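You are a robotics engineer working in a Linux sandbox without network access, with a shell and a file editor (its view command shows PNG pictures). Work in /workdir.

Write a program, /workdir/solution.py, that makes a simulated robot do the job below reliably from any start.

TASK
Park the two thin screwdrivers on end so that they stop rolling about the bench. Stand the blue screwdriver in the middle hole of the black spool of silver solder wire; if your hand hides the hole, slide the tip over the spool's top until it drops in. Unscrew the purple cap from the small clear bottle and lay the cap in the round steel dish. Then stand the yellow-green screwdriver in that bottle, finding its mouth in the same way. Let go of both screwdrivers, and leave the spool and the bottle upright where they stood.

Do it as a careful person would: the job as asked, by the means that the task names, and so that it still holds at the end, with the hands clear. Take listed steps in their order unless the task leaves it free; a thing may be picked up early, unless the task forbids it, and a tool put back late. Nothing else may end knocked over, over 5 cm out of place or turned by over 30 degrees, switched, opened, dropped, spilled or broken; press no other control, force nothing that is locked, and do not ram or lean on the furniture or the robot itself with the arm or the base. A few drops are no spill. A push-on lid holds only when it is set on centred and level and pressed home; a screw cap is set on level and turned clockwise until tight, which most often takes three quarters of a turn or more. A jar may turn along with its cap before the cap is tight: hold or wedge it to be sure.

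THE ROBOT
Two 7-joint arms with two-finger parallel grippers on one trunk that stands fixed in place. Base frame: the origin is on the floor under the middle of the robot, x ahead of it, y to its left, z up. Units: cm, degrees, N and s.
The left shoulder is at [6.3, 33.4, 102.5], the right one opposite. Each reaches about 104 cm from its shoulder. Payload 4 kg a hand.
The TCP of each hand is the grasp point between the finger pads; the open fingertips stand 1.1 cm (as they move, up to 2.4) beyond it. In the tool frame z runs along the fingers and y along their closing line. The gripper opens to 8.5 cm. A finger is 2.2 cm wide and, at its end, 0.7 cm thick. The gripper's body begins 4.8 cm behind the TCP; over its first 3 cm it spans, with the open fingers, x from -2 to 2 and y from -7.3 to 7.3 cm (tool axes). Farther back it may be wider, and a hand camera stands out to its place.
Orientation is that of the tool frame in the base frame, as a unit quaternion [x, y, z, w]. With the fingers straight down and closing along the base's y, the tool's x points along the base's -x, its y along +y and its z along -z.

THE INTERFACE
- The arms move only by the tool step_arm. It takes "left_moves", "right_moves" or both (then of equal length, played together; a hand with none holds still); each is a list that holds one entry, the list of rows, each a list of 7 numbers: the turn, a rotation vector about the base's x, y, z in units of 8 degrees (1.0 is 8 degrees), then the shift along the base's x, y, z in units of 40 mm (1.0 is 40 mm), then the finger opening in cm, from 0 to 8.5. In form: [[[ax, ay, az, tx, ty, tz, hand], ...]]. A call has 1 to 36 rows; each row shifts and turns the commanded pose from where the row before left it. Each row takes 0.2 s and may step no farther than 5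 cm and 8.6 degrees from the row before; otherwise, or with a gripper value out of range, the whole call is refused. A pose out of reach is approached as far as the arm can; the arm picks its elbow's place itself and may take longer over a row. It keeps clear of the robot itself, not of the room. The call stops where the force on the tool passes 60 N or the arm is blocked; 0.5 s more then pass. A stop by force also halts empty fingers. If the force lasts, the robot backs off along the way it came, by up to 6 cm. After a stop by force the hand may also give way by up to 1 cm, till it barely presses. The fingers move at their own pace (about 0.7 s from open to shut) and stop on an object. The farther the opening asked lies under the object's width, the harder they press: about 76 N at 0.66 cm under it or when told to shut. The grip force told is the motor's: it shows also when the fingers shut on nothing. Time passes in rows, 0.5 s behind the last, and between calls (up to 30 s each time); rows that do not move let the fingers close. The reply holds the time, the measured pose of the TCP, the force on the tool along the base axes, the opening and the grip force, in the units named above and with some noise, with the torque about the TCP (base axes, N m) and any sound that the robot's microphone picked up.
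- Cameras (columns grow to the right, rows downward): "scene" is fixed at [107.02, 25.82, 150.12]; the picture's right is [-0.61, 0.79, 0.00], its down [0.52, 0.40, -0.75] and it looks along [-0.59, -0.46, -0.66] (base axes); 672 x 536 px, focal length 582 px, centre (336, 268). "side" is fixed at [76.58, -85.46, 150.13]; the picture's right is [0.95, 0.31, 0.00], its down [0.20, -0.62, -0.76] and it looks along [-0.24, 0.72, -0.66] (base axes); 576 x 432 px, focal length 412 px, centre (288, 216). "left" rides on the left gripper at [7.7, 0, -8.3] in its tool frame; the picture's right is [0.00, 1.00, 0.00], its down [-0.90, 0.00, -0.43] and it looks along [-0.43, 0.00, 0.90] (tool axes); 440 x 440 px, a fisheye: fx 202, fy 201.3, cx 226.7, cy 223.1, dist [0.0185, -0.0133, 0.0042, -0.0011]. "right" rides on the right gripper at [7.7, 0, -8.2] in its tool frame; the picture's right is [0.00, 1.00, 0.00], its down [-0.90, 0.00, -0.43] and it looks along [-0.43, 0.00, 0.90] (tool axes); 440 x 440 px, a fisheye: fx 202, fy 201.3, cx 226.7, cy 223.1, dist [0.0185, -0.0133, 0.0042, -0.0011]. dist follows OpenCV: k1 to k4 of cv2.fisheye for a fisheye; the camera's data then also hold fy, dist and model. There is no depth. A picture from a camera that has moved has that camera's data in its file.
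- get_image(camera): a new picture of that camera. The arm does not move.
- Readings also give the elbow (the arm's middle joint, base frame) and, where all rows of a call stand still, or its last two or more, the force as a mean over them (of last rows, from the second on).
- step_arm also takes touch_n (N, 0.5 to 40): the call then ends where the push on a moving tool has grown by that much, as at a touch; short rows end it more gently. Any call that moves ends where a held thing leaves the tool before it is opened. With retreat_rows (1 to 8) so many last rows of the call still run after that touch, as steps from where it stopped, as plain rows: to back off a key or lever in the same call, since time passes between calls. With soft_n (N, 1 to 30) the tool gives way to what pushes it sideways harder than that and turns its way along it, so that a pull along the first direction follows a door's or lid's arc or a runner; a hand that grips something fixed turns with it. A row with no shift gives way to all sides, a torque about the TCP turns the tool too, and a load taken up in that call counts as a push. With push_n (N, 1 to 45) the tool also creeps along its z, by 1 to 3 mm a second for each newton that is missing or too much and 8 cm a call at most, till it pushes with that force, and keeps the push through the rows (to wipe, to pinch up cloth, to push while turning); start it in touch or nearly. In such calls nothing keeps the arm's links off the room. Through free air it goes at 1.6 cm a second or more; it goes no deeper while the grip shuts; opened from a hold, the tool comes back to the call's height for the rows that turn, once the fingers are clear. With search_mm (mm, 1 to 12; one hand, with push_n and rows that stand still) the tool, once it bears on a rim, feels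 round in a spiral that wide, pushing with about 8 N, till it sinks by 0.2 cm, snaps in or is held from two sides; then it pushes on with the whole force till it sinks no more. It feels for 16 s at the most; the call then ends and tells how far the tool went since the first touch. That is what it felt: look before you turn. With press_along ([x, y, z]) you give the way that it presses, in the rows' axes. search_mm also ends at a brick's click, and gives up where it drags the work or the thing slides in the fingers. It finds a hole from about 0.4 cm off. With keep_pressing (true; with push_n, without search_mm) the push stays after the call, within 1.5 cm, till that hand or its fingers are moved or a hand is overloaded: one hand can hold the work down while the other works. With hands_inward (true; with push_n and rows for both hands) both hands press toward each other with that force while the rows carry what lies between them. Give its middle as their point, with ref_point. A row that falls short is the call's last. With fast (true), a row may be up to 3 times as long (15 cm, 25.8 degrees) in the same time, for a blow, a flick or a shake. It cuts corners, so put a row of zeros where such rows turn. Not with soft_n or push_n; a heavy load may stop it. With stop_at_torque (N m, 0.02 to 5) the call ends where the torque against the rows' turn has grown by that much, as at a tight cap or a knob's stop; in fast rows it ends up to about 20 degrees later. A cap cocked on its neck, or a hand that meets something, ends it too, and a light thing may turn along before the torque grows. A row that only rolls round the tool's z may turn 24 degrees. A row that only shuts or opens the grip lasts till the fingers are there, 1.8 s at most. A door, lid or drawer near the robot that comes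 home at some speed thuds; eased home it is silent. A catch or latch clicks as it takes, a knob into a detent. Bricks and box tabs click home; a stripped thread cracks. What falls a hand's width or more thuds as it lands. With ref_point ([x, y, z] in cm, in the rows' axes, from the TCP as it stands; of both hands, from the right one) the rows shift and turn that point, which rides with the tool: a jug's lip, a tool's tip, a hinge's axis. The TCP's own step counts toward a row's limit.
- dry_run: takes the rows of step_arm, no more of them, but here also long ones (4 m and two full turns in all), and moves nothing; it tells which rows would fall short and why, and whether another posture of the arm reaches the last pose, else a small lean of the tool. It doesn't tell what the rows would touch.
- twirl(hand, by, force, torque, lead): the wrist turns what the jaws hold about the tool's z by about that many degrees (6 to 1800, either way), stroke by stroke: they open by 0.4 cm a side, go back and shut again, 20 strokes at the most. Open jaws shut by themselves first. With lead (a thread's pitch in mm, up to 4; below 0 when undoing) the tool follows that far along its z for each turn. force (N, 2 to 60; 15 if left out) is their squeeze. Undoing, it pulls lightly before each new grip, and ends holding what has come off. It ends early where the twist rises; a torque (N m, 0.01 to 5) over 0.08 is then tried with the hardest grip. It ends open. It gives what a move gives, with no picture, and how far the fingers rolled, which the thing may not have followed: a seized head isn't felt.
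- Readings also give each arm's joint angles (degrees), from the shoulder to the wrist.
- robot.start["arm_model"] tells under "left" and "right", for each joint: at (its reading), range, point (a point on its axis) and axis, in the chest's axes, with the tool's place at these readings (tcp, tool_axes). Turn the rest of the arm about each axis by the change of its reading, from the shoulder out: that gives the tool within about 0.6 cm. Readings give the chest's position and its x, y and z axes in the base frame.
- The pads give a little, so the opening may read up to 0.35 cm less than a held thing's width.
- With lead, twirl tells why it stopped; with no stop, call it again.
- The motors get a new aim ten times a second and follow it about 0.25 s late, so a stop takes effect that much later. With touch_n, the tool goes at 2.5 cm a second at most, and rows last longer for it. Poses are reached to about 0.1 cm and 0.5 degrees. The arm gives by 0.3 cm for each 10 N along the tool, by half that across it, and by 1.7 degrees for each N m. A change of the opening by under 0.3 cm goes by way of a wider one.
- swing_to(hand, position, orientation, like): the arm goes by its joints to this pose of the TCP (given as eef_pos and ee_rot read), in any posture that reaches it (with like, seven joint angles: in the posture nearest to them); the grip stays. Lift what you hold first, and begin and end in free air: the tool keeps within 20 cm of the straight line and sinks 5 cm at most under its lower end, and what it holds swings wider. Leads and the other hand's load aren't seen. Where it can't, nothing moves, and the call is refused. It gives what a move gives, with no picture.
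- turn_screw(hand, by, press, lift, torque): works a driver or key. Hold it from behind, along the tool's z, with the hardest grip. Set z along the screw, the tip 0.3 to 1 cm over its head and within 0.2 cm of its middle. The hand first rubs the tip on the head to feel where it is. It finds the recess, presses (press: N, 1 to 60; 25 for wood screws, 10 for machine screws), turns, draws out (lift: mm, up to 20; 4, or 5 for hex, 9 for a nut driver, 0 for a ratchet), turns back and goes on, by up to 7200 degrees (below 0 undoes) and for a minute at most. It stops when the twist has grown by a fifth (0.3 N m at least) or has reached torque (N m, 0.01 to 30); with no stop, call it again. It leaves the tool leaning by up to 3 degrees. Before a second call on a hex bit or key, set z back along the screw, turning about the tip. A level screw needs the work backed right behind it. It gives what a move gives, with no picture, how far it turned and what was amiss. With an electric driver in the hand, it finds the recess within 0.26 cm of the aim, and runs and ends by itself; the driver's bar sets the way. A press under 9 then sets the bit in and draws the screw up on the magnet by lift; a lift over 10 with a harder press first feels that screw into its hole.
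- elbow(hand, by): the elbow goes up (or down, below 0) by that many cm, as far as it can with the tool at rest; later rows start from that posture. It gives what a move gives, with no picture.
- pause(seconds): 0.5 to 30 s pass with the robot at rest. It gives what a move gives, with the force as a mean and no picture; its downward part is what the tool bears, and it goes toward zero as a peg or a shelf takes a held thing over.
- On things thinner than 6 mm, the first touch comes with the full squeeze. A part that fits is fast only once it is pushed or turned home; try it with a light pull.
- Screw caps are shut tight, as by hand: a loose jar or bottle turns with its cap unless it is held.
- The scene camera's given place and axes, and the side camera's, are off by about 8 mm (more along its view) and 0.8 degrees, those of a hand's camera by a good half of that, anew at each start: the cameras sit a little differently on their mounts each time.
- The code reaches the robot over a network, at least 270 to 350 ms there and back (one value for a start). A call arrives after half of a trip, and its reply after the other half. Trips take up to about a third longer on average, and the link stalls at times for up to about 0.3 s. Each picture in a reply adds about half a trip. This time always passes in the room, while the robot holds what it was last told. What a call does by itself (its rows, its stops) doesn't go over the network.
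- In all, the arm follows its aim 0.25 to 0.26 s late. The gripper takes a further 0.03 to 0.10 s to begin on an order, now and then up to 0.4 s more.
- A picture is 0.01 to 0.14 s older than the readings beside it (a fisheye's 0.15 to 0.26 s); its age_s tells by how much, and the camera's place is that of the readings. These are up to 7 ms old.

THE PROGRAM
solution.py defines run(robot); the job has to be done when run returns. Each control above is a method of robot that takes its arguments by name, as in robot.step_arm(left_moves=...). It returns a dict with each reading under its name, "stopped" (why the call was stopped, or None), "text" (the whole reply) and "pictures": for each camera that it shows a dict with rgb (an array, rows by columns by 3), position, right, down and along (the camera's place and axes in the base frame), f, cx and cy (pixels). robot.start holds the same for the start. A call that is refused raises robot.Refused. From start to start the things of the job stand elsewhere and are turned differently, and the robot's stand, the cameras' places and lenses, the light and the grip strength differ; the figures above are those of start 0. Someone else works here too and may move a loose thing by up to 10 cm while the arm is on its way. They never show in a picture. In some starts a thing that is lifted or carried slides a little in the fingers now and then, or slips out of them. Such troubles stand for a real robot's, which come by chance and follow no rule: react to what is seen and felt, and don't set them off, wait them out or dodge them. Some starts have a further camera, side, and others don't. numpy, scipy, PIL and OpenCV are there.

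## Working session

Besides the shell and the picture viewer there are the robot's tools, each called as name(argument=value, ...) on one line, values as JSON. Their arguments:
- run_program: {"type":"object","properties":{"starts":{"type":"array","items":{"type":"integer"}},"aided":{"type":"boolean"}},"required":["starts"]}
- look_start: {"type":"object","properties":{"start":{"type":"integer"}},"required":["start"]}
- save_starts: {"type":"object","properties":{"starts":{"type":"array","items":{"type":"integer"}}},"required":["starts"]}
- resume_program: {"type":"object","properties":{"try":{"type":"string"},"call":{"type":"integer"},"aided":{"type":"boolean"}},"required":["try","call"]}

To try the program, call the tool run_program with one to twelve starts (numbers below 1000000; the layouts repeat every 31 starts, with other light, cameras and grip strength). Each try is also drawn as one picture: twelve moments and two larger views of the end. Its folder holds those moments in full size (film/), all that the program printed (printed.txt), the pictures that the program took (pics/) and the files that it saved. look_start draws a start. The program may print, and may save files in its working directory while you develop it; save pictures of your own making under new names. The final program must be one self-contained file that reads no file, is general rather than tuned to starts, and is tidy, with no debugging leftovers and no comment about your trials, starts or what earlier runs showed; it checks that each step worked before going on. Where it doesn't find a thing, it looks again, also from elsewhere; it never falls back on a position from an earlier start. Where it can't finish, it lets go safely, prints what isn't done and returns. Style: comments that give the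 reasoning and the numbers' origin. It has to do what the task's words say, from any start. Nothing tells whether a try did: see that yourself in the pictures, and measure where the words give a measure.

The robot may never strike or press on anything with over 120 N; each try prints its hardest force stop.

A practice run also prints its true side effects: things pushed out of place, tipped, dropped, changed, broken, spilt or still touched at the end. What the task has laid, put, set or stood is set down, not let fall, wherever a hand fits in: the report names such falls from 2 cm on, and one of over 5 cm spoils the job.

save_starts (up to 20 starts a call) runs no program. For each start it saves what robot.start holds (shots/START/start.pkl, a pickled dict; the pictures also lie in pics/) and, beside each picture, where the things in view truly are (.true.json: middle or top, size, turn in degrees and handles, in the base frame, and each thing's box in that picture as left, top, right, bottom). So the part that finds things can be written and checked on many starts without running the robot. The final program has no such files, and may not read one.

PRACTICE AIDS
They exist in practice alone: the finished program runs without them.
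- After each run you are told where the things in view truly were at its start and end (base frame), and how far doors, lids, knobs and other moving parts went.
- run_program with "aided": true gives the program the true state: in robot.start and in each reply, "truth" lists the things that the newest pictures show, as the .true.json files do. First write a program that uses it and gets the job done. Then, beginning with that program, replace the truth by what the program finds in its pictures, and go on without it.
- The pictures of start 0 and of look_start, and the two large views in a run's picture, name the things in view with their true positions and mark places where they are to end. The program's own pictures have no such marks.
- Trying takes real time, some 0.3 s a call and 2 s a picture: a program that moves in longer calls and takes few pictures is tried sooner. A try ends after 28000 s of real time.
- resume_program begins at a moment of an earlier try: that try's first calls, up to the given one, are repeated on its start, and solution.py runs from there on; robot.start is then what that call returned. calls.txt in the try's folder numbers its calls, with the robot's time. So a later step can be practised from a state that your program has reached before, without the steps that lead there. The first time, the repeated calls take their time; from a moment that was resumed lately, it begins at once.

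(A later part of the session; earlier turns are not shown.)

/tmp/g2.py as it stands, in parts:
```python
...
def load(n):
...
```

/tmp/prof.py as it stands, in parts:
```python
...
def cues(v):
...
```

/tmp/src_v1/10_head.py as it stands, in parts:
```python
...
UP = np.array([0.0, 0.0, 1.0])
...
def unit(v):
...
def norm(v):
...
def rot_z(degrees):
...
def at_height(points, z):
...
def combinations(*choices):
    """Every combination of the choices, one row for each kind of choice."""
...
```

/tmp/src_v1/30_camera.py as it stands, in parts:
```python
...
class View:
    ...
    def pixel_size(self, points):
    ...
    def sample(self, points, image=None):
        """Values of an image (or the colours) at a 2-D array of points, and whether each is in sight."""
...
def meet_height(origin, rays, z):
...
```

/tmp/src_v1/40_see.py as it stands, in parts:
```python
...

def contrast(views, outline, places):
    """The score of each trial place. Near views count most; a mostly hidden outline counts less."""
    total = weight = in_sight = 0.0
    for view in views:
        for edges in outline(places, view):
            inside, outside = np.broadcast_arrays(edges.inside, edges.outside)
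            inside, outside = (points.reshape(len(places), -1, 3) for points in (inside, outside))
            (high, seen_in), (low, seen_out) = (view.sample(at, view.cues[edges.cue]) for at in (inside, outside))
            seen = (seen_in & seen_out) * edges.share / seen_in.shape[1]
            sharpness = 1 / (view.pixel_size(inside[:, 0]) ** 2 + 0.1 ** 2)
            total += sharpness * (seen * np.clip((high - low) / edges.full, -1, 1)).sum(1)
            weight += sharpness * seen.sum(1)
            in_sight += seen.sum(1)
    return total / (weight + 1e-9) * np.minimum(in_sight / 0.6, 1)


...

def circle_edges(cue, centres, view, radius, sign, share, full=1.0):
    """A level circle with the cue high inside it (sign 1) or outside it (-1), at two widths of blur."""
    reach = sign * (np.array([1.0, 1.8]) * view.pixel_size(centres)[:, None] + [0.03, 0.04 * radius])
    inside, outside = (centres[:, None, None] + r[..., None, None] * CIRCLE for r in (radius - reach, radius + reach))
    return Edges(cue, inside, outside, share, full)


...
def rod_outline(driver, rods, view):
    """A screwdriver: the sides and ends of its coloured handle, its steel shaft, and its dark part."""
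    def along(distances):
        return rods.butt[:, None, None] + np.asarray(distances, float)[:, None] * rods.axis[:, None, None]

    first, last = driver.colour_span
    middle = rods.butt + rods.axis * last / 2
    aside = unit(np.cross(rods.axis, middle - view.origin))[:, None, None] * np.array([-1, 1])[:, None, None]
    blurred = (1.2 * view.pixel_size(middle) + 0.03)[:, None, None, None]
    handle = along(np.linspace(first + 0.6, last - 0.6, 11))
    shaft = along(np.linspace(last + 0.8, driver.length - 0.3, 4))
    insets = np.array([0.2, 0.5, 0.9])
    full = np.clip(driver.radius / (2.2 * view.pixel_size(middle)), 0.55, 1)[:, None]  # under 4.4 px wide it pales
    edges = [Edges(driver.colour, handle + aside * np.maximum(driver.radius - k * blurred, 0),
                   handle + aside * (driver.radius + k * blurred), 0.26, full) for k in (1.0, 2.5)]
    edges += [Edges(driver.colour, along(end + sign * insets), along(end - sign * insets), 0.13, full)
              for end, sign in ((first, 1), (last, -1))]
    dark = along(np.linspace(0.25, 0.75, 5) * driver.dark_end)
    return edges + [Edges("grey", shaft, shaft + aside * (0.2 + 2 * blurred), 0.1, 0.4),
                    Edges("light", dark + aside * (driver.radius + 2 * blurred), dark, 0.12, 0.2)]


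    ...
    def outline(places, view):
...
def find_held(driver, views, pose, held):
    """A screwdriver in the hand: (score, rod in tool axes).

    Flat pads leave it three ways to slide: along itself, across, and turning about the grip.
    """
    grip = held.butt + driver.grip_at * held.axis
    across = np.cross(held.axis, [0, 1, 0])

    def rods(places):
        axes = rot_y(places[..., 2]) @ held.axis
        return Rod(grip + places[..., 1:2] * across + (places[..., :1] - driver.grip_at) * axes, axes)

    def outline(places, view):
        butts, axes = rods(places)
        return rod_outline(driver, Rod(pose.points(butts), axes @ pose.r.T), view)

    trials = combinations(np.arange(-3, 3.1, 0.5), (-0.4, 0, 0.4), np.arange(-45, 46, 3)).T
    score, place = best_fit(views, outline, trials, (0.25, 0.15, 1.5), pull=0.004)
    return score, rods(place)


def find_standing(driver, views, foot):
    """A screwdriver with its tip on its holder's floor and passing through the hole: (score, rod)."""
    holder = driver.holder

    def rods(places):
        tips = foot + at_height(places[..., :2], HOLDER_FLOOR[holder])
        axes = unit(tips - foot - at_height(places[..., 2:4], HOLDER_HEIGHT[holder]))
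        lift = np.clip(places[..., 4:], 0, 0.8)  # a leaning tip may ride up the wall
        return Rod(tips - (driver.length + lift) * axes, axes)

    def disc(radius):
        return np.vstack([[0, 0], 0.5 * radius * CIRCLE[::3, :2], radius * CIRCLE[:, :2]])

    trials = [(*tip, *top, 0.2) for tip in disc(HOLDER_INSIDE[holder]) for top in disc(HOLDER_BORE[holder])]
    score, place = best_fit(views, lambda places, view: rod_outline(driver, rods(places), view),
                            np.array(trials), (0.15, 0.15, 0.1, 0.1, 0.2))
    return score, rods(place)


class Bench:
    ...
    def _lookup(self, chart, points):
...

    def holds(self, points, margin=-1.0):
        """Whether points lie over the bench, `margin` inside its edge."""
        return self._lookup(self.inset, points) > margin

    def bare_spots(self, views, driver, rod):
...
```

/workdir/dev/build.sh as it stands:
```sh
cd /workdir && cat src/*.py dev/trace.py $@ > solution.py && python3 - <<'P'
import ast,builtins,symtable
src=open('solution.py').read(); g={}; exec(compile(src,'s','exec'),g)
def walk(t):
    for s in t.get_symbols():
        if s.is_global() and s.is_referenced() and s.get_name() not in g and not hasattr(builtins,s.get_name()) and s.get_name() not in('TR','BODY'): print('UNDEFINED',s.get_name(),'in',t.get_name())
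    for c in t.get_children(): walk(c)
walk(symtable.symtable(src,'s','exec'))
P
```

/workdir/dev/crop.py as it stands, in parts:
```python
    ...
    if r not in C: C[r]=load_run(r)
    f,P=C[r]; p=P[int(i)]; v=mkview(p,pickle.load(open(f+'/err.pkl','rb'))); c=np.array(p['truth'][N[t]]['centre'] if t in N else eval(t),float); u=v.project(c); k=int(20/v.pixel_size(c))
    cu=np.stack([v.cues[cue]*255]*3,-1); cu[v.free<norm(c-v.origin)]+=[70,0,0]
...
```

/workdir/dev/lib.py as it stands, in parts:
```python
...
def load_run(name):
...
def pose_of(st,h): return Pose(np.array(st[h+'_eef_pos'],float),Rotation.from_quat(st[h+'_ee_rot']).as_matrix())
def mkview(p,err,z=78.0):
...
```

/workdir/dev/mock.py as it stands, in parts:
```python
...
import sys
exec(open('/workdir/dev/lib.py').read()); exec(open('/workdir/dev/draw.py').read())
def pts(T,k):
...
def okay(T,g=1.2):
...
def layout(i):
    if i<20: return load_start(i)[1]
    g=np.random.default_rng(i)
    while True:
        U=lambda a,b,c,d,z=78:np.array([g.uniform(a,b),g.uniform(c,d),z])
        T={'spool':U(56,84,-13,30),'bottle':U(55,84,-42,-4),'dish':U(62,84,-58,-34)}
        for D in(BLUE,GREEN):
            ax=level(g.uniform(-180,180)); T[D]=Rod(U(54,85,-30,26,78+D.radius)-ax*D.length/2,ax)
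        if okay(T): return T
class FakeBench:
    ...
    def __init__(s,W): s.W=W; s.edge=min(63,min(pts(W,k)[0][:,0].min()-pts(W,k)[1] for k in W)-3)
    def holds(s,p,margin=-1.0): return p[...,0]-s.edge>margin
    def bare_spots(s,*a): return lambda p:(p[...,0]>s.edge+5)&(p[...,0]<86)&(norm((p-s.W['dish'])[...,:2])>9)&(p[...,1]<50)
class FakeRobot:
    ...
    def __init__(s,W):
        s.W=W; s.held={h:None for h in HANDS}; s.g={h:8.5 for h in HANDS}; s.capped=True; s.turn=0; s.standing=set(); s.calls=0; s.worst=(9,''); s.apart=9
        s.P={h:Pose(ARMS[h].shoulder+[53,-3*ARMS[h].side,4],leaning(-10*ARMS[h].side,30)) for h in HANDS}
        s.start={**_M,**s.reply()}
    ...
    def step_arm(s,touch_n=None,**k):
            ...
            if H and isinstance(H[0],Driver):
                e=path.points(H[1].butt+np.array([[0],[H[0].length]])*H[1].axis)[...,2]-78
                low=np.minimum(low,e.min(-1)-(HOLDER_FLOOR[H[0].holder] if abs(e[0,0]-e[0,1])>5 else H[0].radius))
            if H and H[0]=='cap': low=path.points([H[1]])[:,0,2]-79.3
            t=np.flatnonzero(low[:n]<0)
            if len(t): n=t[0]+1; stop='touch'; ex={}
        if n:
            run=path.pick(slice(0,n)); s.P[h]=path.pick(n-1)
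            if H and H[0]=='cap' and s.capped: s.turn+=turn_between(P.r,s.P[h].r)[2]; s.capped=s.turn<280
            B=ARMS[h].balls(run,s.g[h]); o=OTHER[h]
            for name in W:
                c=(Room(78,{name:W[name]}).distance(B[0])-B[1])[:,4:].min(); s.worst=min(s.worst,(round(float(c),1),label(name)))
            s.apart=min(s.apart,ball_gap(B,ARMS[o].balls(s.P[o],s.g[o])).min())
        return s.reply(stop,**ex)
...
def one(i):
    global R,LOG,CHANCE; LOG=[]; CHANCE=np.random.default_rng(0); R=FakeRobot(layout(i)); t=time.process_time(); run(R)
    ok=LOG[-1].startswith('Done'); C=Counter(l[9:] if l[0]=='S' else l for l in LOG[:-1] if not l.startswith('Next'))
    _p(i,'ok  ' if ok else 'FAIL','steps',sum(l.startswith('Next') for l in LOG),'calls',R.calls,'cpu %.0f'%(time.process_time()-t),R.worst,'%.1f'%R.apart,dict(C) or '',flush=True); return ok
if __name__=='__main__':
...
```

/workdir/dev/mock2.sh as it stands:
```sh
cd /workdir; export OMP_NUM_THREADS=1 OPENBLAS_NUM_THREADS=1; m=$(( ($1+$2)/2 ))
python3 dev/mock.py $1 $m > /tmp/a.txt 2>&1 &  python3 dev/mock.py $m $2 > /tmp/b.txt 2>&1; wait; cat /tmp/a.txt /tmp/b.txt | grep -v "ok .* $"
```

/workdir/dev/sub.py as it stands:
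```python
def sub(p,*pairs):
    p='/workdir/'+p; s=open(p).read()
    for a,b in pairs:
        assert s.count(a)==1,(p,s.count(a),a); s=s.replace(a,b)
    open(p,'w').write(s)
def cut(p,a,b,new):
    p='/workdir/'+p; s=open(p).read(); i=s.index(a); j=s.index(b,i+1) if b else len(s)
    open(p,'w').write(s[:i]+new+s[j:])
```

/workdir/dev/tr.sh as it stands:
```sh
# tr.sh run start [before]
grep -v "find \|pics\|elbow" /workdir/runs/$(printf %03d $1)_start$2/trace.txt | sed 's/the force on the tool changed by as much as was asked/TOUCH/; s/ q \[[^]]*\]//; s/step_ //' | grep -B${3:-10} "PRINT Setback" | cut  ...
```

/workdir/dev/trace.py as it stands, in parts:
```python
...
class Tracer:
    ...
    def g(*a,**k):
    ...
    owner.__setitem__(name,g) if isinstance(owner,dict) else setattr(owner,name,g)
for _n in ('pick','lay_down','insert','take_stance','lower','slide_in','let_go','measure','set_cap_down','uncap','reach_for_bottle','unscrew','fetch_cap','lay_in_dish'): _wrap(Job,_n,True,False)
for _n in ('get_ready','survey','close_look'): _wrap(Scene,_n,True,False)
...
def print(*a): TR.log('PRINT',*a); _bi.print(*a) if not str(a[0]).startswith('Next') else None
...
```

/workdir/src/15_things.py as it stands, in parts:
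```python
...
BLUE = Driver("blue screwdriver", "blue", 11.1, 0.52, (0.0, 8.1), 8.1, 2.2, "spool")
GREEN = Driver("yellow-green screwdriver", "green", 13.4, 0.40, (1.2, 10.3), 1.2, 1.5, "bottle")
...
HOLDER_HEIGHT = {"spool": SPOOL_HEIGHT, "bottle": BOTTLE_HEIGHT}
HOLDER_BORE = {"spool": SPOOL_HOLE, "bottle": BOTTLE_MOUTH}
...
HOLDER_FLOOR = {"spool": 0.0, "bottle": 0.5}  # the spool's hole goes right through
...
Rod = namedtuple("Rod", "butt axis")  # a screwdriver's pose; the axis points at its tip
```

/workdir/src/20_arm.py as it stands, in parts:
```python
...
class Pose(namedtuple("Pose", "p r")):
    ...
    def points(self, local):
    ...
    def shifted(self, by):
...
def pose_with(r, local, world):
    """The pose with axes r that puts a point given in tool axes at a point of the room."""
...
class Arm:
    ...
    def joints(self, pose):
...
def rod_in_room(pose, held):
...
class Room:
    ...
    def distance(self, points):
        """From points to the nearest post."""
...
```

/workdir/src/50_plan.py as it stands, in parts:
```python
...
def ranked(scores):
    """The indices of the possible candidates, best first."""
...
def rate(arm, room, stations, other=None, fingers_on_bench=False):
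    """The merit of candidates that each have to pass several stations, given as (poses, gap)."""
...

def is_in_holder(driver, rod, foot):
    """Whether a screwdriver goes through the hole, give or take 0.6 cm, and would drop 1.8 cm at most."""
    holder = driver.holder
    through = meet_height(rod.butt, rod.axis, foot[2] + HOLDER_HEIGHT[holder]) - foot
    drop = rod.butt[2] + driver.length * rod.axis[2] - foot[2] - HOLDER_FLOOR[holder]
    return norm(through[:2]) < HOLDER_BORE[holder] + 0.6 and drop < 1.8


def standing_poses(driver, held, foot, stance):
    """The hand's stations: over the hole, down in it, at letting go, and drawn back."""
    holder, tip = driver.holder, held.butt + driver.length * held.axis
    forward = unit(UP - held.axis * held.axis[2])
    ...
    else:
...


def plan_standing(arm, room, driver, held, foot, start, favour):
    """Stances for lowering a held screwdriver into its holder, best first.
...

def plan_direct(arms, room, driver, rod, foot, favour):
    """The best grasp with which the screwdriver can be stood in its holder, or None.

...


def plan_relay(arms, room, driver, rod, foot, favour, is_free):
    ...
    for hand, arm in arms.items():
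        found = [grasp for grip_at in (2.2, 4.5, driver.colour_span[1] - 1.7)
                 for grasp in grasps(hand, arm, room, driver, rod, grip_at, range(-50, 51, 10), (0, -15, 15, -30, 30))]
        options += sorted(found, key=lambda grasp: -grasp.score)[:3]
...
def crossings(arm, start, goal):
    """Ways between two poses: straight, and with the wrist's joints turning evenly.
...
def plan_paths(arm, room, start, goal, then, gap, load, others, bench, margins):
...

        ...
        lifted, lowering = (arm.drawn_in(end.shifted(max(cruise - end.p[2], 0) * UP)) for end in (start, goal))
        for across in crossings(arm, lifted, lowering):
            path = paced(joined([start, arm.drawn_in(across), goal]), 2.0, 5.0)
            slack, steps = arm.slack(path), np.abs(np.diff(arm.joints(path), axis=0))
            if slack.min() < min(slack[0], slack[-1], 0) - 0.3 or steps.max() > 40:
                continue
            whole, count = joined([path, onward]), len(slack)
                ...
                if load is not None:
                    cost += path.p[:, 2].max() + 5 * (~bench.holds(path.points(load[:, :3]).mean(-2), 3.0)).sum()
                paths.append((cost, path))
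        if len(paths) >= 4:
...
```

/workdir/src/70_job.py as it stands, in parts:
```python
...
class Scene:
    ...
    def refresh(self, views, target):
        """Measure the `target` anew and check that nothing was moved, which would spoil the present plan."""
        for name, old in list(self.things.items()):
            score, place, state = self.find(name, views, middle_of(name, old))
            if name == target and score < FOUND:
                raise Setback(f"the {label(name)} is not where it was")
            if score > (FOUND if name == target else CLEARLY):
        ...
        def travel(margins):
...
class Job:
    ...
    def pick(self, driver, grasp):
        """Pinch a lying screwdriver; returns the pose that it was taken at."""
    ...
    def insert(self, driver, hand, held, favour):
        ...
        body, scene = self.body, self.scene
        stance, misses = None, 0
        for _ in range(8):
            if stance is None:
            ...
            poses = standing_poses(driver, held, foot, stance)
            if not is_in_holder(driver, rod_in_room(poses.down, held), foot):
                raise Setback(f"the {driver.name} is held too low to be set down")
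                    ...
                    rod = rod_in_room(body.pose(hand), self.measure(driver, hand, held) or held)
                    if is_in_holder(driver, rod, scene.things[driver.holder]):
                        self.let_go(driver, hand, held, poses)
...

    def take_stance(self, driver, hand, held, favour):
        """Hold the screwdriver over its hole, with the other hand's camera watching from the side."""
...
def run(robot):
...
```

```bash
cd /workdir && python3 - <<'P'
exec(open('/workdir/dev/sub.py').read())
cut('src/40_see.py','def contrast(','def circle_edges','''def contrast(views, outline, places, hidden=0.0):
    """The score of each trial place. Near views count most; a mostly hidden outline counts less.

    `hidden` is the weight with which points that are out of sight count as showing no contrast.
    """
    total = weight = in_sight = 0.0
    for view in views:
        for edges in outline(places, view):
            inside, outside = np.broadcast_arrays(edges.inside, edges.outside)
            inside, outside = (points.reshape(len(places), -1, 3) for points in (inside, outside))
            (high, seen_in), (low, seen_out) = (view.sample(at, view.cues[edges.cue]) for at in (inside, outside))
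            seen = (seen_in & seen_out) * edges.share / seen_in.shape[1]
            sharpness = 1 / (view.pixel_size(inside[:, 0]) ** 2 + 0.1 ** 2)
            total += sharpness * (seen * np.clip((high - low) / edges.full, -1, 1)).sum(1)
            weight += sharpness * (seen.sum(1) + hidden * (edges.share - seen.sum(1)))
            in_sight += seen.sum(1)
    return total / (weight + 1e-9) * np.minimum(in_sight / 0.6, 1)


def best_fit(views, outline, trials, steps, hidden=0.0, pull=0.0):
    """Climb from the best few trial places in steps that shrink to a sixteenth: (score, place).

    Close to a hand, `hidden` keeps a fit from gaining by tucking its weak parts behind the fingers.
    `pull` is the cost of each step away from zero; it settles what the views leave open.
    """
    def score(places):
        return contrast(views, outline, places, hidden) - pull * norm(places / steps)

    if not len(trials):
        return 0.0, None
    scores = np.concatenate([score(trials[k:k + 2000]) for k in range(0, len(trials), 2000)])
    moves = combinations(*[(0, -step, step) for step in steps]).T
    places = trials[np.argsort(-scores)[:3]]
    for place, scale in itertools.product(places, (1, 1, 0.5, 0.5, 0.25, 0.25, 0.125, 0.0625)):
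        place += scale * moves[score(place + scale * moves).argmax()]
    best = score(places).argmax()
    return float(contrast(views, outline, places)[best]), places[best]


''')
sub('src/40_see.py',("(0.25, 0.15, 1.5), pull=0.004)","(0.25, 0.15, 1.5), hidden=HID, pull=PULL)"))
P
grep -h "plan_direct" runs/016_start43/trace.txt | head -2
cat > dev/held.py <<'P'
exec(open('/workdir/dev/lib.py').read()); import re,sys
num=lambda s:np.array([float(x) for x in re.findall(r'-?\d+\.?\d*(?:e-?\d+)?',s)])
CASES=[]
for f in sorted(glob.glob('/workdir/runs/01[26]_*')):
    _,P=load_run(f[14:17]+'.'+f.split('start')[1]); err=pickle.load(open(f+'/err.pkl','rb')); D=BLUE
    for l in open(f+'/trace.txt'):
        if 'Next: stand' in l: D=BLUE if 'blue' in l else GREEN
        if 'plan_direct (' in l: v=num(l[l.rindex('(['):l.rindex('))')]); held=Rod(v[:3],unit(v[3:6]))
        m=re.search(r'pics (\d+) \((.*)\) measure',l)
        if m:
            i=int(m.group(1)); ps=P[i:i+len(m.group(2).split())]; h=ps[0]['cam']
            CASES.append((f[14:]+':'+str(i),D,[mkview(p,err) for p in ps[1:]],pose_of(ps[0]['state'],h),held,np.array(ps[-1]['truth'][('blue' if D is BLUE else 'green')+' screwdriver']['centre'])))
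for HID,PULL,n in((0,.004,3),(1,.003,3),(.5,.003,3),(0,.004,2),(1,.003,2),(1,.003,1)):
    E=[];S=[]
    for name,D,views,pose,held,c in CASES:
        s,r=find_held(D,views[:n],pose,held); e=(r.butt+r.axis*D.length/2)-(c-pose.p)@pose.r; e=np.array([e@held.axis,e@np.cross(held.axis,[0,1,0]),e[1]]); E.append(e); S.append(s)
        if norm(e)>.4: print('  ',name,D.colour,'%.2f'%s,e)
    E=np.array(E); print(HID,PULL,n,len(E),'med',np.median(E,0),'p90',np.percentile(abs(E),90,0),'score',np.percentile(S,[0,10,50]))
P
python3 dev/held.py
```

```text
[54]    plan_direct (10.81 left P[71.63 21.57 80.45]z[-0. -0. -1.] ([ 2.2  -0.    1.96] [-1. -0.  0.])) 0.1s
[175]    plan_direct (10.80 left P[71.73 21.38 80.45]z[-0. -0. -1.] ([2.2  0.   1.96] [-1. -0.  0.])) 0.1s
   012_start34:66 blue 0.62 [-0.74 -0.35  0.01]
   012_start34:212 green 0.29 [-0.41  0.03 -0.02]
   012_start35:30 blue 0.55 [-0.42 -0.02 -0.03]
   012_start38:26 blue 0.48 [-0.45 -0.22 -0.02]
   016_start39:34 blue 0.64 [ 0.57  0.16 -0.02]
   016_start41:26 blue 0.49 [-0.44  0.21 -0.04]
   016_start41:108 green 0.25 [-0.41 -0.09  0.02]
   016_start42:26 blue 0.67 [-0.4  -0.04  0.02]
   016_start43:26 blue 0.51 [-0.47  0.03  0.03]
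   016_start43:34 blue 0.48 [-0.4   0.01 -0.01]
   016_start43:42 blue 0.51 [-0.41  0.    0.02]
   016_start43:50 blue 0.51 [-0.4   0.01  0.02]
   016_start43:74 blue 0.47 [-0.45  0.04  0.01]
   016_start43:82 blue 0.46 [-0.49 -0.07  0.03]
   016_start43:98 blue 0.44 [-0.47  0.09 -0.05]
   016_start45:38 blue 0.46 [-0.51  0.11 -0.  ]
   016_start45:42 blue 0.46 [-0.5   0.07 -0.03]
   016_start46:30 blue 0.52 [-0.5   0.01  0.02]
   016_start47:26 blue 0.55 [-0.52 -0.17 -0.01]
0 0.004 3 96 med [-0.17  0.03 -0.  ] p90 [0.45 0.18 0.05] score [0.22 0.3  0.55]
   012_start34:66 blue 0.62 [-0.74 -0.35  0.01]
   012_start34:164 green 0.19 [-1.43  0.02 -0.04]
   012_start34:212 green 0.29 [-0.41  0.03 -0.02]
   012_start35:26 blue 0.57 [-0.4   0.12  0.03]
   012_start35:30 blue 0.54 [-0.53 -0.14 -0.03]
   016_start41:26 blue 0.47 [-0.39  0.13 -0.04]
   016_start43:82 blue 0.46 [-0.49 -0.08  0.03]
   016_start43:98 blue 0.44 [-0.47  0.09 -0.05]
   016_start45:38 blue 0.43 [-0.74 -0.12 -0.  ]
   016_start45:42 blue 0.43 [-0.72  0.08 -0.03]
   016_start46:30 blue 0.52 [-0.49  0.01  0.02]
   016_start46:104 green 0.26 [-0.43  0.08 -0.03]
1 0.003 3 96 med [-0.16  0.02 -0.  ] p90 [0.4  0.15 0.05] score [0.19 0.29 0.54]
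   012_start34:66 blue 0.62 [-0.74 -0.35  0.01]
   012_start34:212 green 0.29 [-0.41  0.03 -0.02]
   012_start35:26 blue 0.59 [-0.45 -0.02  0.03]
   012_start35:30 blue 0.54 [-0.5  -0.11 -0.03]
   016_start41:26 blue 0.48 [-0.44  0.15 -0.04]
   016_start43:82 blue 0.46 [-0.49 -0.07  0.03]
   016_start43:98 blue 0.44 [-0.47  0.09 -0.05]
   016_start45:38 blue 0.44 [-0.67  0.09 -0.  ]
   016_start45:42 blue 0.46 [-0.52  0.09 -0.03]
   016_start46:30 blue 0.52 [-0.5   0.01  0.02]
0.5 0.003 3 96 med [-0.16  0.02 -0.  ] p90 [0.4  0.15 0.05] score [0.22 0.3  0.55]
   012_start34:66 blue 0.62 [-0.74 -0.35  0.01]
   012_start34:212 green 0.28 [-0.41  0.05 -0.02]
   012_start35:26 blue 0.64 [-0.38  0.13  0.03]
   012_start35:84 green 0.44 [-1.54  3.55 -0.06]
   012_start36:100 green 0.25 [-0.78  0.2  -0.01]
   012_start38:26 blue 0.48 [-1.39 -0.23 -0.02]
   012_start38:100 green 0.28 [-0.27 -1.41 -0.01]
   016_start41:26 blue 0.52 [-0.47  0.25 -0.04]
   016_start41:30 blue 0.55 [-0.38  0.2  -0.  ]
   016_start41:108 green 0.25 [-0.41 -0.09  0.02]
   016_start42:100 green 0.25 [-0.45  0.1  -0.  ]
   016_start43:26 blue 0.48 [-0.47  0.04  0.03]
   016_start43:30 blue 0.55 [-0.51  2.07  0.04]
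   016_start43:34 blue 0.47 [-0.4   0.   -0.01]
   016_start43:42 blue 0.49 [-0.41  0.    0.02]
   016_start43:54 blue 0.58 [-0.82  2.46 -0.01]
   016_start43:58 blue 0.46 [-0.43 -0.06  0.05]
   016_start43:74 blue 0.46 [-0.47  0.06  0.01]
   016_start43:78 blue 0.59 [-0.64  2.29 -0.04]
   016_start43:82 blue 0.44 [-0.51 -0.08  0.03]
   016_start43:98 blue 0.43 [-0.49  0.12 -0.05]
   016_start45:38 blue 0.40 [-0.44  0.12 -0.  ]
   016_start45:42 blue 0.43 [-0.44  0.08 -0.03]
   016_start46:30 blue 0.52 [-0.5   0.01  0.02]
   016_start49:100 green 0.29 [-0.41  0.25 -0.04]
0 0.004 2 96 med [-0.17  0.04 -0.  ] p90 [0.48 0.21 0.05] score [0.19 0.29 0.58]
   012_start34:66 blue 0.62 [-0.74 -0.35  0.01]
   012_start34:164 green 0.19 [-1.43  0.02 -0.04]
   012_start34:168 green 0.71 [ 0.55  0.09 -0.02]
   012_start34:212 green 0.28 [-0.41  0.06 -0.02]
   012_start35:26 blue 0.62 [-0.43 -0.03  0.03]
   012_start35:30 blue 0.61 [-0.5  -0.14 -0.03]
   012_start36:100 green 0.24 [-0.84  0.14 -0.01]
   012_start38:26 blue 0.45 [-1.43 -0.06 -0.02]
   016_start41:26 blue 0.51 [-0.41  0.13 -0.04]
   016_start43:82 blue 0.44 [-0.49 -0.08  0.03]
   016_start43:98 blue 0.43 [-0.5   0.1  -0.05]
   016_start45:38 blue 0.38 [-0.74 -0.12 -0.  ]
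   016_start45:42 blue 0.41 [-0.45  0.08 -0.03]
   016_start46:30 blue 0.52 [-0.49  0.01  0.02]
   016_start46:104 green 0.18 [-0.82  0.02 -0.03]
   016_start49:100 green 0.29 [-0.33  0.25 -0.04]
1 0.003 2 96 med [-0.16  0.02 -0.  ] p90 [0.49 0.16 0.05] score [0.18 0.28 0.57]
   012_start34:66 blue 0.47 [-0.44 -0.07  0.01]
   012_start34:164 green 0.23 [-0.74  0.1  -0.04]
   012_start34:168 green 0.72 [ 0.55  0.09 -0.02]
   012_start34:212 green 0.28 [-0.41  0.05 -0.02]
   012_start35:30 blue 0.57 [-0.5  -0.14 -0.03]
   012_start36:100 green 0.12 [-0.82  0.17 -0.01]
   012_start38:100 green 0.20 [-0.59 -0.05 -0.01]
   016_start40:96 green 0.77 [ 0.39  0.17 -0.04]
   016_start40:100 green 0.75 [ 0.53  0.15 -0.02]
   016_start41:108 green 0.24 [-0.47  0.07  0.02]
   016_start42:30 blue 0.54 [-0.51 -0.03  0.04]
   016_start42:100 green 0.21 [-0.55  0.02 -0.  ]
   016_start45:38 blue 0.43 [-0.42  0.07 -0.  ]
   016_start46:30 blue 0.61 [-0.48 -0.01  0.02]
   016_start46:104 green 0.19 [-0.53 -0.08 -0.03]
   016_start49:100 green 0.27 [-0.36  0.25 -0.04]
   016_start50:120 green 0.25 [-0.53 -1.33  0.03]
1 0.003 1 96 med [-0.15  0.   -0.  ] p90 [0.49 0.17 0.05] score [0.12 0.26 0.6 ]
```

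```bash
cd /workdir && python3 dev/crop.py /tmp/a.png 3 12.38:26:b:blue 12.38:27:b:blue 12.38:28:b:blue 16.45:38:b:blue 16.45:39:b:blue 16.45:40:b:blue 12.34:164:g:green 12.34:165:g:green 12.34:166:g:green 16.46:104:g:green 16.46:105:g:green 16.46:106:g:green
```

```text
(no output)
```

View /tmp/a.png

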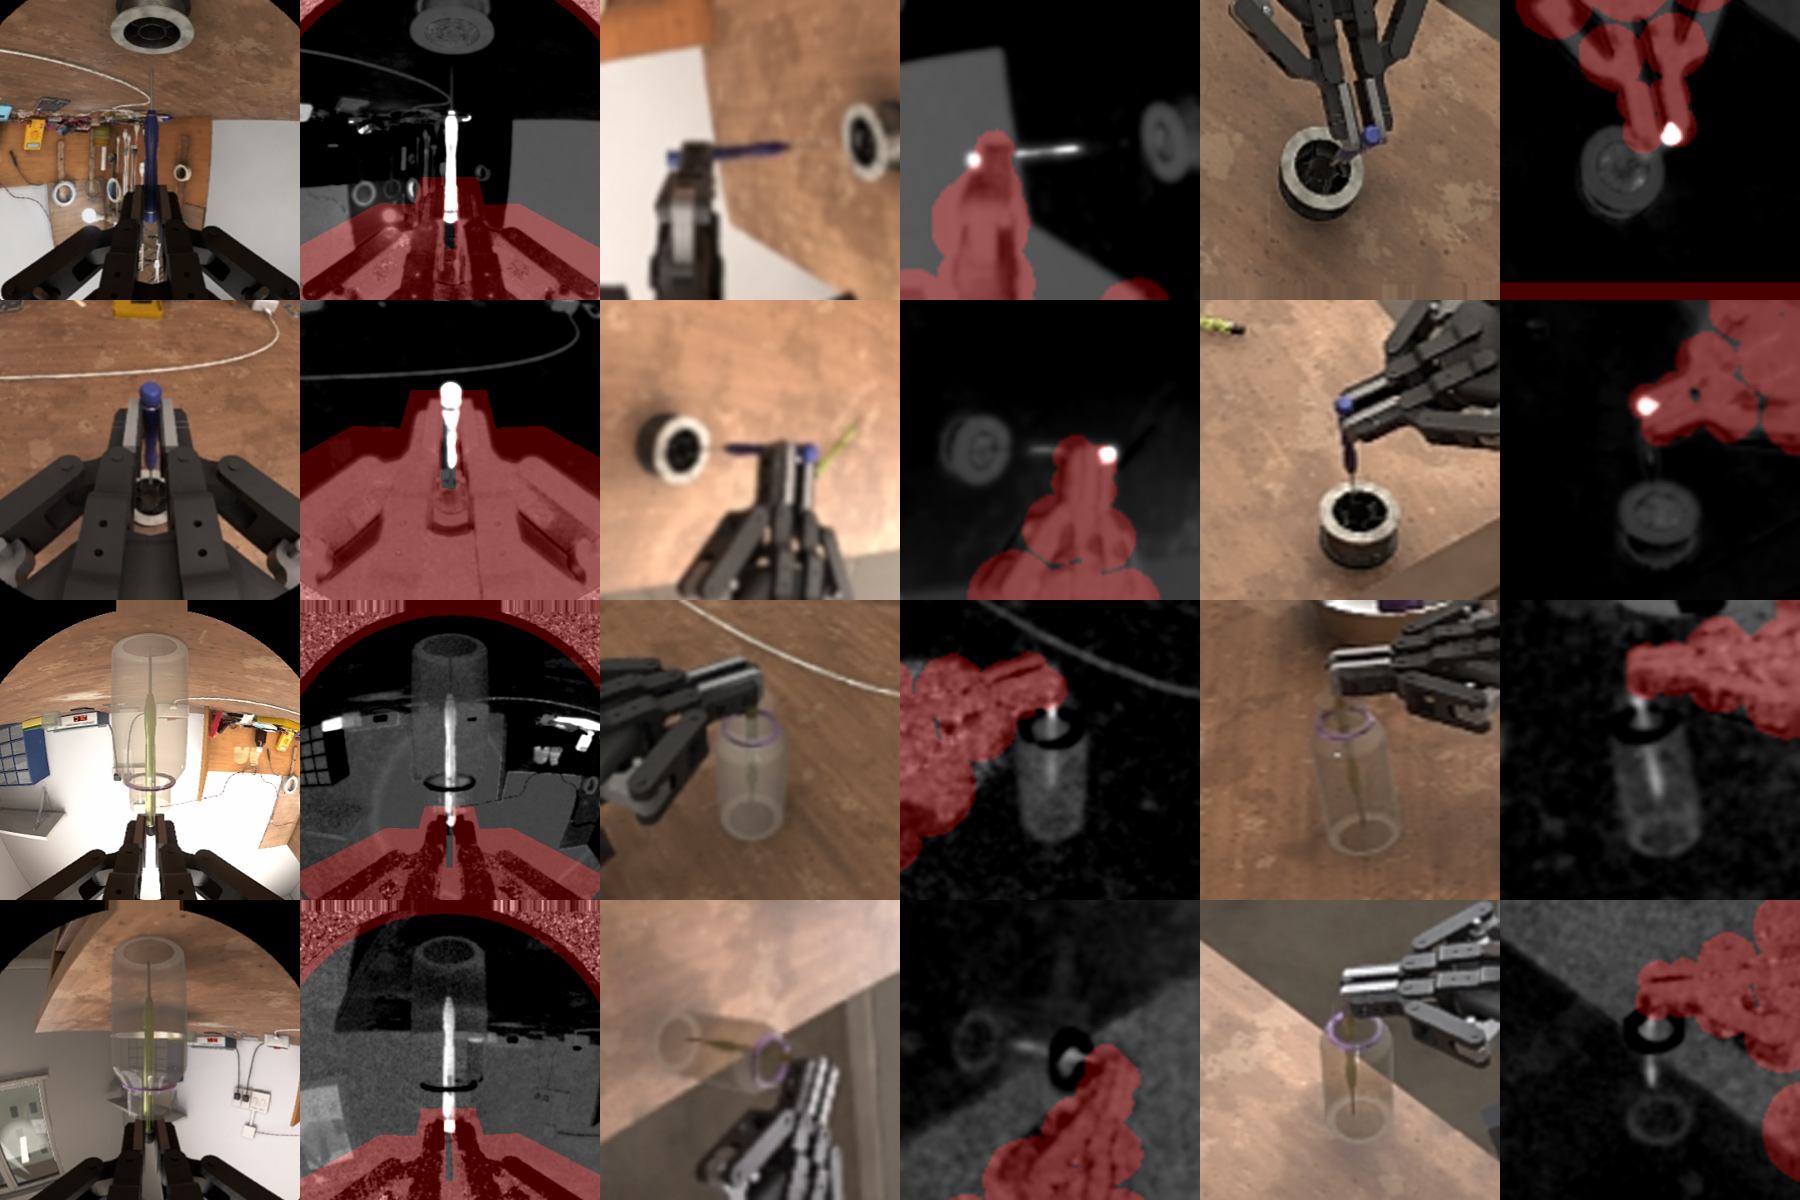

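```bash
cd /workdir && python3 - <<'P'
exec(open('/workdir/dev/sub.py').read())
sub('src/40_see.py',("(0.25, 0.15, 1.5), hidden","(ST, 0.15, 1.5), hidden"))
sub('dev/held.py',("for p in ps[1:]]","for p in ps]"),("HID,PULL,n in((0,.004,3),(1,.003,3),(.5,.003,3),(0,.004,2),(1,.003,2),(1,.003,1))","HID,PULL,ST,m,n in((.5,.003,.25,1,3),(.5,.003,.12,1,3),(.5,.003,.25,0,3),(1,.003,.25,0,3),(.5,.003,.12,0,3),(1,.002,.12,0,3),(1,.002,.12,0,2))"),("views[:n]","views[m:n]"),("norm(e)>.4","abs(e[0])>.6 or abs(e[1])>.3"),("print(HID,PULL,n,","print(HID,PULL,ST,m,n,"))
P
python3 dev/held.py
```

```text
   012_start34:66 blue 0.62 [-0.74 -0.35  0.01]
   012_start36:100 green 0.25 [-0.85  0.15 -0.01]
   012_start38:26 blue 0.47 [-1.43 -0.18 -0.02]
   016_start45:38 blue 0.38 [-0.74 -0.12 -0.  ]
0.5 0.003 0.25 1 3 96 med [-0.17  0.02 -0.  ] p90 [0.48 0.17 0.05] score [0.19 0.28 0.58]
   012_start34:66 blue 0.62 [-0.75 -0.35  0.01]
   012_start36:100 green 0.25 [-0.78  0.2  -0.01]
0.5 0.003 0.12 1 3 96 med [-0.15  0.03 -0.  ] p90 [0.43 0.17 0.05] score [0.19 0.28 0.58]
   012_start34:128 green 0.29 [-0.7  -0.04 -0.01]
   012_start34:164 green 0.31 [-0.73  0.03 -0.04]
   016_start49:46 blue 0.44 [ 0.84  3.2  -0.04]
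0.5 0.003 0.25 0 3 96 med [-0.15  0.03 -0.  ] p90 [0.46 0.2  0.05] score [0.2  0.32 0.58]
   012_start34:128 green 0.29 [-0.7  -0.04 -0.01]
   012_start34:164 green 0.31 [-0.73  0.03 -0.04]
   016_start46:104 green 0.35 [-0.71  0.06 -0.03]
   016_start49:46 blue 0.42 [ 0.86  3.1  -0.04]
1 0.003 0.25 0 3 96 med [-0.17 -0.   -0.  ] p90 [0.46 0.17 0.05] score [0.2  0.31 0.57]
   012_start34:128 green 0.29 [-0.7  -0.04 -0.01]
   012_start34:164 green 0.31 [-0.73  0.01 -0.04]
   016_start46:104 green 0.35 [-0.68  0.06 -0.03]
   016_start49:46 blue 0.45 [ 0.85  3.19 -0.04]
0.5 0.003 0.12 0 3 96 med [-0.17  0.02 -0.  ] p90 [0.44 0.17 0.05] score [0.2  0.32 0.58]
   012_start34:128 green 0.29 [-0.7  -0.04 -0.01]
   012_start34:164 green 0.31 [-0.73  0.01 -0.04]
   016_start46:104 green 0.35 [-0.69  0.08 -0.03]
1 0.002 0.12 0 3 96 med [-0.16  0.01 -0.  ] p90 [0.42 0.18 0.05] score [0.2  0.31 0.58]
   012_start34:128 green 0.29 [-0.71  0.03 -0.01]
   012_start34:164 green 0.33 [-0.69  0.1  -0.04]
   016_start43:54 blue 0.67 [-0.17 -0.3  -0.01]
   016_start47:148 green 0.21 [-0.74 -0.28  0.02]
   016_start49:38 blue 0.38 [0.91 3.2  0.  ]
   016_start49:46 blue 0.44 [ 0.85  3.11 -0.04]
   016_start49:100 green 0.12 [-1.81 -3.73 -0.04]
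1 0.002 0.12 0 2 96 med [-0.13  0.   -0.  ] p90 [0.48 0.2  0.05] score [0.12 0.29 0.6 ]
```

```bash
cd /workdir && python3 - <<'P'
exec(open('/workdir/dev/sub.py').read())
sub('src/40_see.py',("(ST, 0.15, 1.5), hidden=HID, pull=PULL)","(0.12, 0.15, 1.5), hidden=0.5, pull=0.003)"),
("(0.15, 0.15, 0.1, 0.1, 0.2))","(0.15, 0.15, 0.1, 0.1, 0.2), hidden=0.5)"),
('''    def holds(self, points, margin=-1.0):
        """Whether points lie over the bench, `margin` inside its edge."""
        return self._lookup(self.inset, points) > margin
''','''    def edge_distance(self, points):
        """How far inside the bench's edge points lie; below zero beyond it."""
        return self._lookup(self.inset, points)

    def holds(self, points):
        """Whether points lie over the bench, give or take the chart's error of 1 cm."""
        return self.edge_distance(points) > -1.0
'''))
cut('src/50_plan.py','def is_in_holder','def standing_poses','''def passes_hole(driver, rod, foot):
    """Whether a screwdriver goes through its holder's hole, give or take the 0.6 cm that it may be seen off."""
    through = meet_height(rod.butt, rod.axis, foot[2] + HOLDER_HEIGHT[driver.holder]) - foot
    return norm(through[:2]) < HOLDER_BORE[driver.holder] + 0.6


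def tip_height(driver, rod, foot):
    """The height of a screwdriver's tip over its holder's floor."""
    return rod.butt[2] + driver.length * rod.axis[2] - foot[2] - HOLDER_FLOOR[driver.holder]


''')
sub('src/50_plan.py',
('''def plan_direct(''','''def plan_upending(arm, room, bench, driver, held, start, hover):
    """Poses with a lifted screwdriver upright and its tip low over open bench, on the way to `hover`; best first.

    While it lies level it hangs by the very edge of the pads, so that is no time to take it up high.
    """
    x, y, turn = combinations(np.arange(-20, 21, 4), np.arange(-20, 21, 4), np.arange(-60, 61, 20))
    tips = at_height(start.p, room.bench + 3.0) + np.stack([x, y, 0 * x], -1)
    poses = pose_with(rot_z(turn) @ hover.r, held.butt + driver.length * held.axis, tips)
    space = np.minimum(room.distance(tips), bench.edge_distance(tips) - 3.0)
    detour = sum(np.abs(arm.joints(poses) - arm.joints(end)).sum(-1) for end in (start, hover))
    score = rate(arm, room, [(poses, 1.0)]) + 0.5 * np.minimum(space, 8.0) - 0.1 * np.hypot(x, y) - detour / 60
    return [poses.pick(k) for k in ranked(np.where(space > 3.0, score, -np.inf))]


def plan_direct('''),
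('''        found = [grasp for grip_at in (2.2, 4.5, driver.colour_span[1] - 1.7)
                 for''','''        # The nearer to the balance point, about 4.5 cm from the butt, the better it is held.
        found = [grasp._replace(score=grasp.score - 0.2 * abs(grip_at - 4.5))
                 for grip_at in (1.2, 2.2, 4.5, driver.colour_span[1] - 1.7)
                 for'''),
('''                    cost += path.p[:, 2].max() + 5 * (~bench.holds(path.points(load[:, :3]).mean(-2), 3.0)).sum()
''','''                    carried = path.points(load[:, :3]).mean(-2)
                    cost += 2 * carried[:, 2].mean() + np.maximum(6.0 - bench.edge_distance(carried), 0).sum()
'''))
sub('src/70_job.py',
("if not is_in_holder(driver, rod_in_room(poses.down, held), foot):","if tip_height(driver, rod_in_room(poses.down, held), foot) > 1.8:"),
("if is_in_holder(driver, rod, scene","if passes_hole(driver, rod, scene"),
('''        stance, misses = None, 0
''','''        if driver.holder == "bottle":
            self.upend(driver, hand, held)
        stance, misses = None, 0
'''),
('''    def take_stance(''','''    def upend(self, driver, hand, held):
        """Turn a screwdriver upright close over the bench, if there is room for that."""
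        body, scene = self.body, self.scene
        arm, room, foot, start = body.arms[hand], scene.room(), scene.things[driver.holder], body.aim[hand]
        for stance in plan_standing(arm, room, driver, held, foot, start, None)[:1]:
            hover = standing_poses(driver, held, foot, stance).hover
            for pose in plan_upending(arm, room, scene.bench, driver, held, start, hover)[:20:4]:
                if body.travel(hand, pose, room, scene.bench):
                    return

    def take_stance('''),
('''        for name, old in list(self.things.items()):
''','''        for name, old in list(self.things.items()):
            if name == "cap" and name != target:
                continue  # it lies in the dish, where it is in nobody's way
'''))
sub('dev/trace.py',("('pick','lay_down'","('upend','pick','lay_down'"))
sub('dev/mock.py',("    def holds(s,p,margin=-1.0): return p[...,0]-s.edge>margin","    def edge_distance(s,p): return p[...,0]-s.edge"),
("        if okay(T): return T","""        if norm((T['bottle']-ARMS['left'].shoulder)[:2])>96: continue
        if i>=1000:
            D=(BLUE,GREEN)[i%2]; k=('bottle','spool','dish',(GREEN,BLUE)[i%2])[i//2%4]; ax=T[D].axis; n=np.cross(ax,UP)*g.choice([-1,1]); c,r=pts(T,k)
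            T[D]=Rod(at_height(c[g.integers(len(c))],78+D.radius)+n*((5.8 if k=='dish' else r)+.55+g.uniform(0,.5))-ax*g.uniform(0,D.length),ax)
            if okay({a:T[a] for a in T if a!=k}) and okay({a:T[a] for a in T if a!=D}) and (k=='dish' or okay(T,0)): return T
        elif okay(T): return T"""),
("            if H and H[0]=='cap' and s.capped:","""            if H and isinstance(H[0],Driver): s.high[H[0].colour]=max(s.high[H[0].colour],round(float(((run.points([H[1].butt+5*H[1].axis])[:,0,2]-78)*(abs((run.r@H[1].axis)[:,2])<.9)).max())))
            if H and H[0]=='cap' and s.capped:"""),("s.apart=9","s.apart=9; s.high=Counter()"),("'%.1f'%R.apart,","'%.1f'%R.apart,list(R.high.values()),"))
P
sh dev/build.sh && sh dev/mock2.sh 0 40; cat /tmp/a.txt /tmp/b.txt | grep -o "\[[0-9]*, [0-9]*\]" | tr '\n' ' '; sh dev/mock2.sh 1000 1048
```

```text
failed []
failed []
[13, 16] [13, 13] [10, 13] [10, 13] [11, 13] [13, 13] [13, 13] [11, 10] [13, 10] [13, 13] [13, 10] [13, 13] [13, 13] [13, 13] [10, 13] [13, 13] [13, 13] [10, 13] [17, 13] [13, 17] [13, 13] [13, 13] [13, 13] [13, 13] [13, 13] [13, 13] [13, 13] [11, 13] [13, 13] [11, 13] [13, 13] [11, 13] [10, 21] [14, 13] [13, 13] [13, 13] [11, 13] [13, 22] [13, 13] [13, 17] Traceback (most recent call last):
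  File "/workdir/dev/mock.py", line 102, in <module>
    _p('failed',[i for i in ids if not one(i)])
                                       ~~~^^^
  File "/workdir/dev/mock.py", line 97, in one
    global R,LOG,CHANCE; LOG=[]; CHANCE=np.random.default_rng(0); R=FakeRobot(layout(i)); t=time.process_time(); run(R)
                                                                              ~~~~~~^^^
  File "/workdir/dev/mock.py", line 24, in layout
    if okay({a:T[a] for a in T if a!=k}) and okay({a:T[a] for a in T if a!=D}) and (k=='dish' or okay(T,0)): return T
                                             ~~~~^^^^^^^^^^^^^^^^^^^^^^^^^^^^^
  File "/workdir/dev/mock.py", line 11, in okay
    return all(53<pts(T,D)[0][:,0].min() and pts(T,D)[0][:,0].max()<91 for D in(BLUE,GREEN))
  File "/workdir/dev/mock.py", line 11, in <genexpr>
    return all(53<pts(T,D)[0][:,0].min() and pts(T,D)[0][:,0].max()<91 for D in(BLUE,GREEN))
                  ~~~^^^^^
  File "/workdir/dev/mock.py", line 5, in pts
    if isinstance(k,Driver): return T[k].butt+np.linspace(0,k.length,12)[:,None]*T[k].axis,0.5
                                    ~^^^
KeyError: Driver(name='blue screwdriver', colour='blue', length=11.1, radius=0.52, colour_span=(0.0, 8.1), dark_end=8.1, grip_at=2.2, holder='spool')
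Traceback (most recent call last):
  File "/workdir/dev/mock.py", line 102, in <module>
    _p('failed',[i for i in ids if not one(i)])
                                       ~~~^^^
  File "/workdir/dev/mock.py", line 97, in one
    global R,LOG,CHANCE; LOG=[]; CHANCE=np.random.default_rng(0); R=FakeRobot(layout(i)); t=time.process_time(); run(R)
                                                                              ~~~~~~^^^
  File "/workdir/dev/mock.py", line 24, in layout
    if okay({a:T[a] for a in T if a!=k}) and okay({a:T[a] for a in T if a!=D}) and (k=='dish' or okay(T,0)): return T
                                             ~~~~^^^^^^^^^^^^^^^^^^^^^^^^^^^^^
  File "/workdir/dev/mock.py", line 11, in okay
    return all(53<pts(T,D)[0][:,0].min() and pts(T,D)[0][:,0].max()<91 for D in(BLUE,GREEN))
  File "/workdir/dev/mock.py", line 11, in <genexpr>
    return all(53<pts(T,D)[0][:,0].min() and pts(T,D)[0][:,0].max()<91 for D in(BLUE,GREEN))
                  ~~~^^^^^
  File "/workdir/dev/mock.py", line 5, in pts
    if isinstance(k,Driver): return T[k].butt+np.linspace(0,k.length,12)[:,None]*T[k].axis,0.5
                                    ~^^^
KeyError: Driver(name='blue screwdriver', colour='blue', length=11.1, radius=0.52, colour_span=(0.0, 8.1), dark_end=8.1, grip_at=2.2, holder='spool')
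```

```bash
cd /workdir && python3 - <<'P'
exec(open('/workdir/dev/sub.py').read())
sub('src/50_plan.py',
('''        for across in crossings(arm, lifted, lowering):
''','''        for across in crossings(arm, lifted, lowering):
            if load is not None:  # the hand rises as the load's low end swings down
                lowest = (across.points(load[:, :3])[..., 2] - load[:, 3]).min(-1, keepdims=True)
                across = across.shifted(np.maximum(room.bench + margins.things + 0.2 - lowest, 0) * UP)
'''))
sub('dev/mock.py',("<91 for D in(BLUE,GREEN))","<91 for D in(BLUE,GREEN) if D in T)"))
P
sh dev/build.sh && sh dev/mock2.sh 0 40; cat /tmp/a.txt /tmp/b.txt | grep -o "\[[0-9]*, [0-9]*\]" | tr '\n' ' '; sh dev/mock2.sh 1000 1048
```

```text
failed []
failed []
[13, 16] [13, 10] [10, 10] [10, 10] [11, 10] [13, 10] [13, 10] [11, 10] [13, 10] [13, 10] [13, 10] [13, 10] [13, 10] [13, 10] [10, 10] [13, 10] [13, 10] [10, 10] [17, 10] [13, 10] [13, 10] [13, 10] [13, 10] [13, 10] [13, 10] [13, 10] [13, 10] [11, 10] [13, 10] [11, 10] [13, 10] [11, 10] [10, 21] [14, 10] [13, 10] [9, 10] [11, 10] [13, 10] [13, 10] [13, 13] 
Still running in the background as job /tmp/bash_jobs.1000/1fe94ee46d11 (pid 4931).
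```

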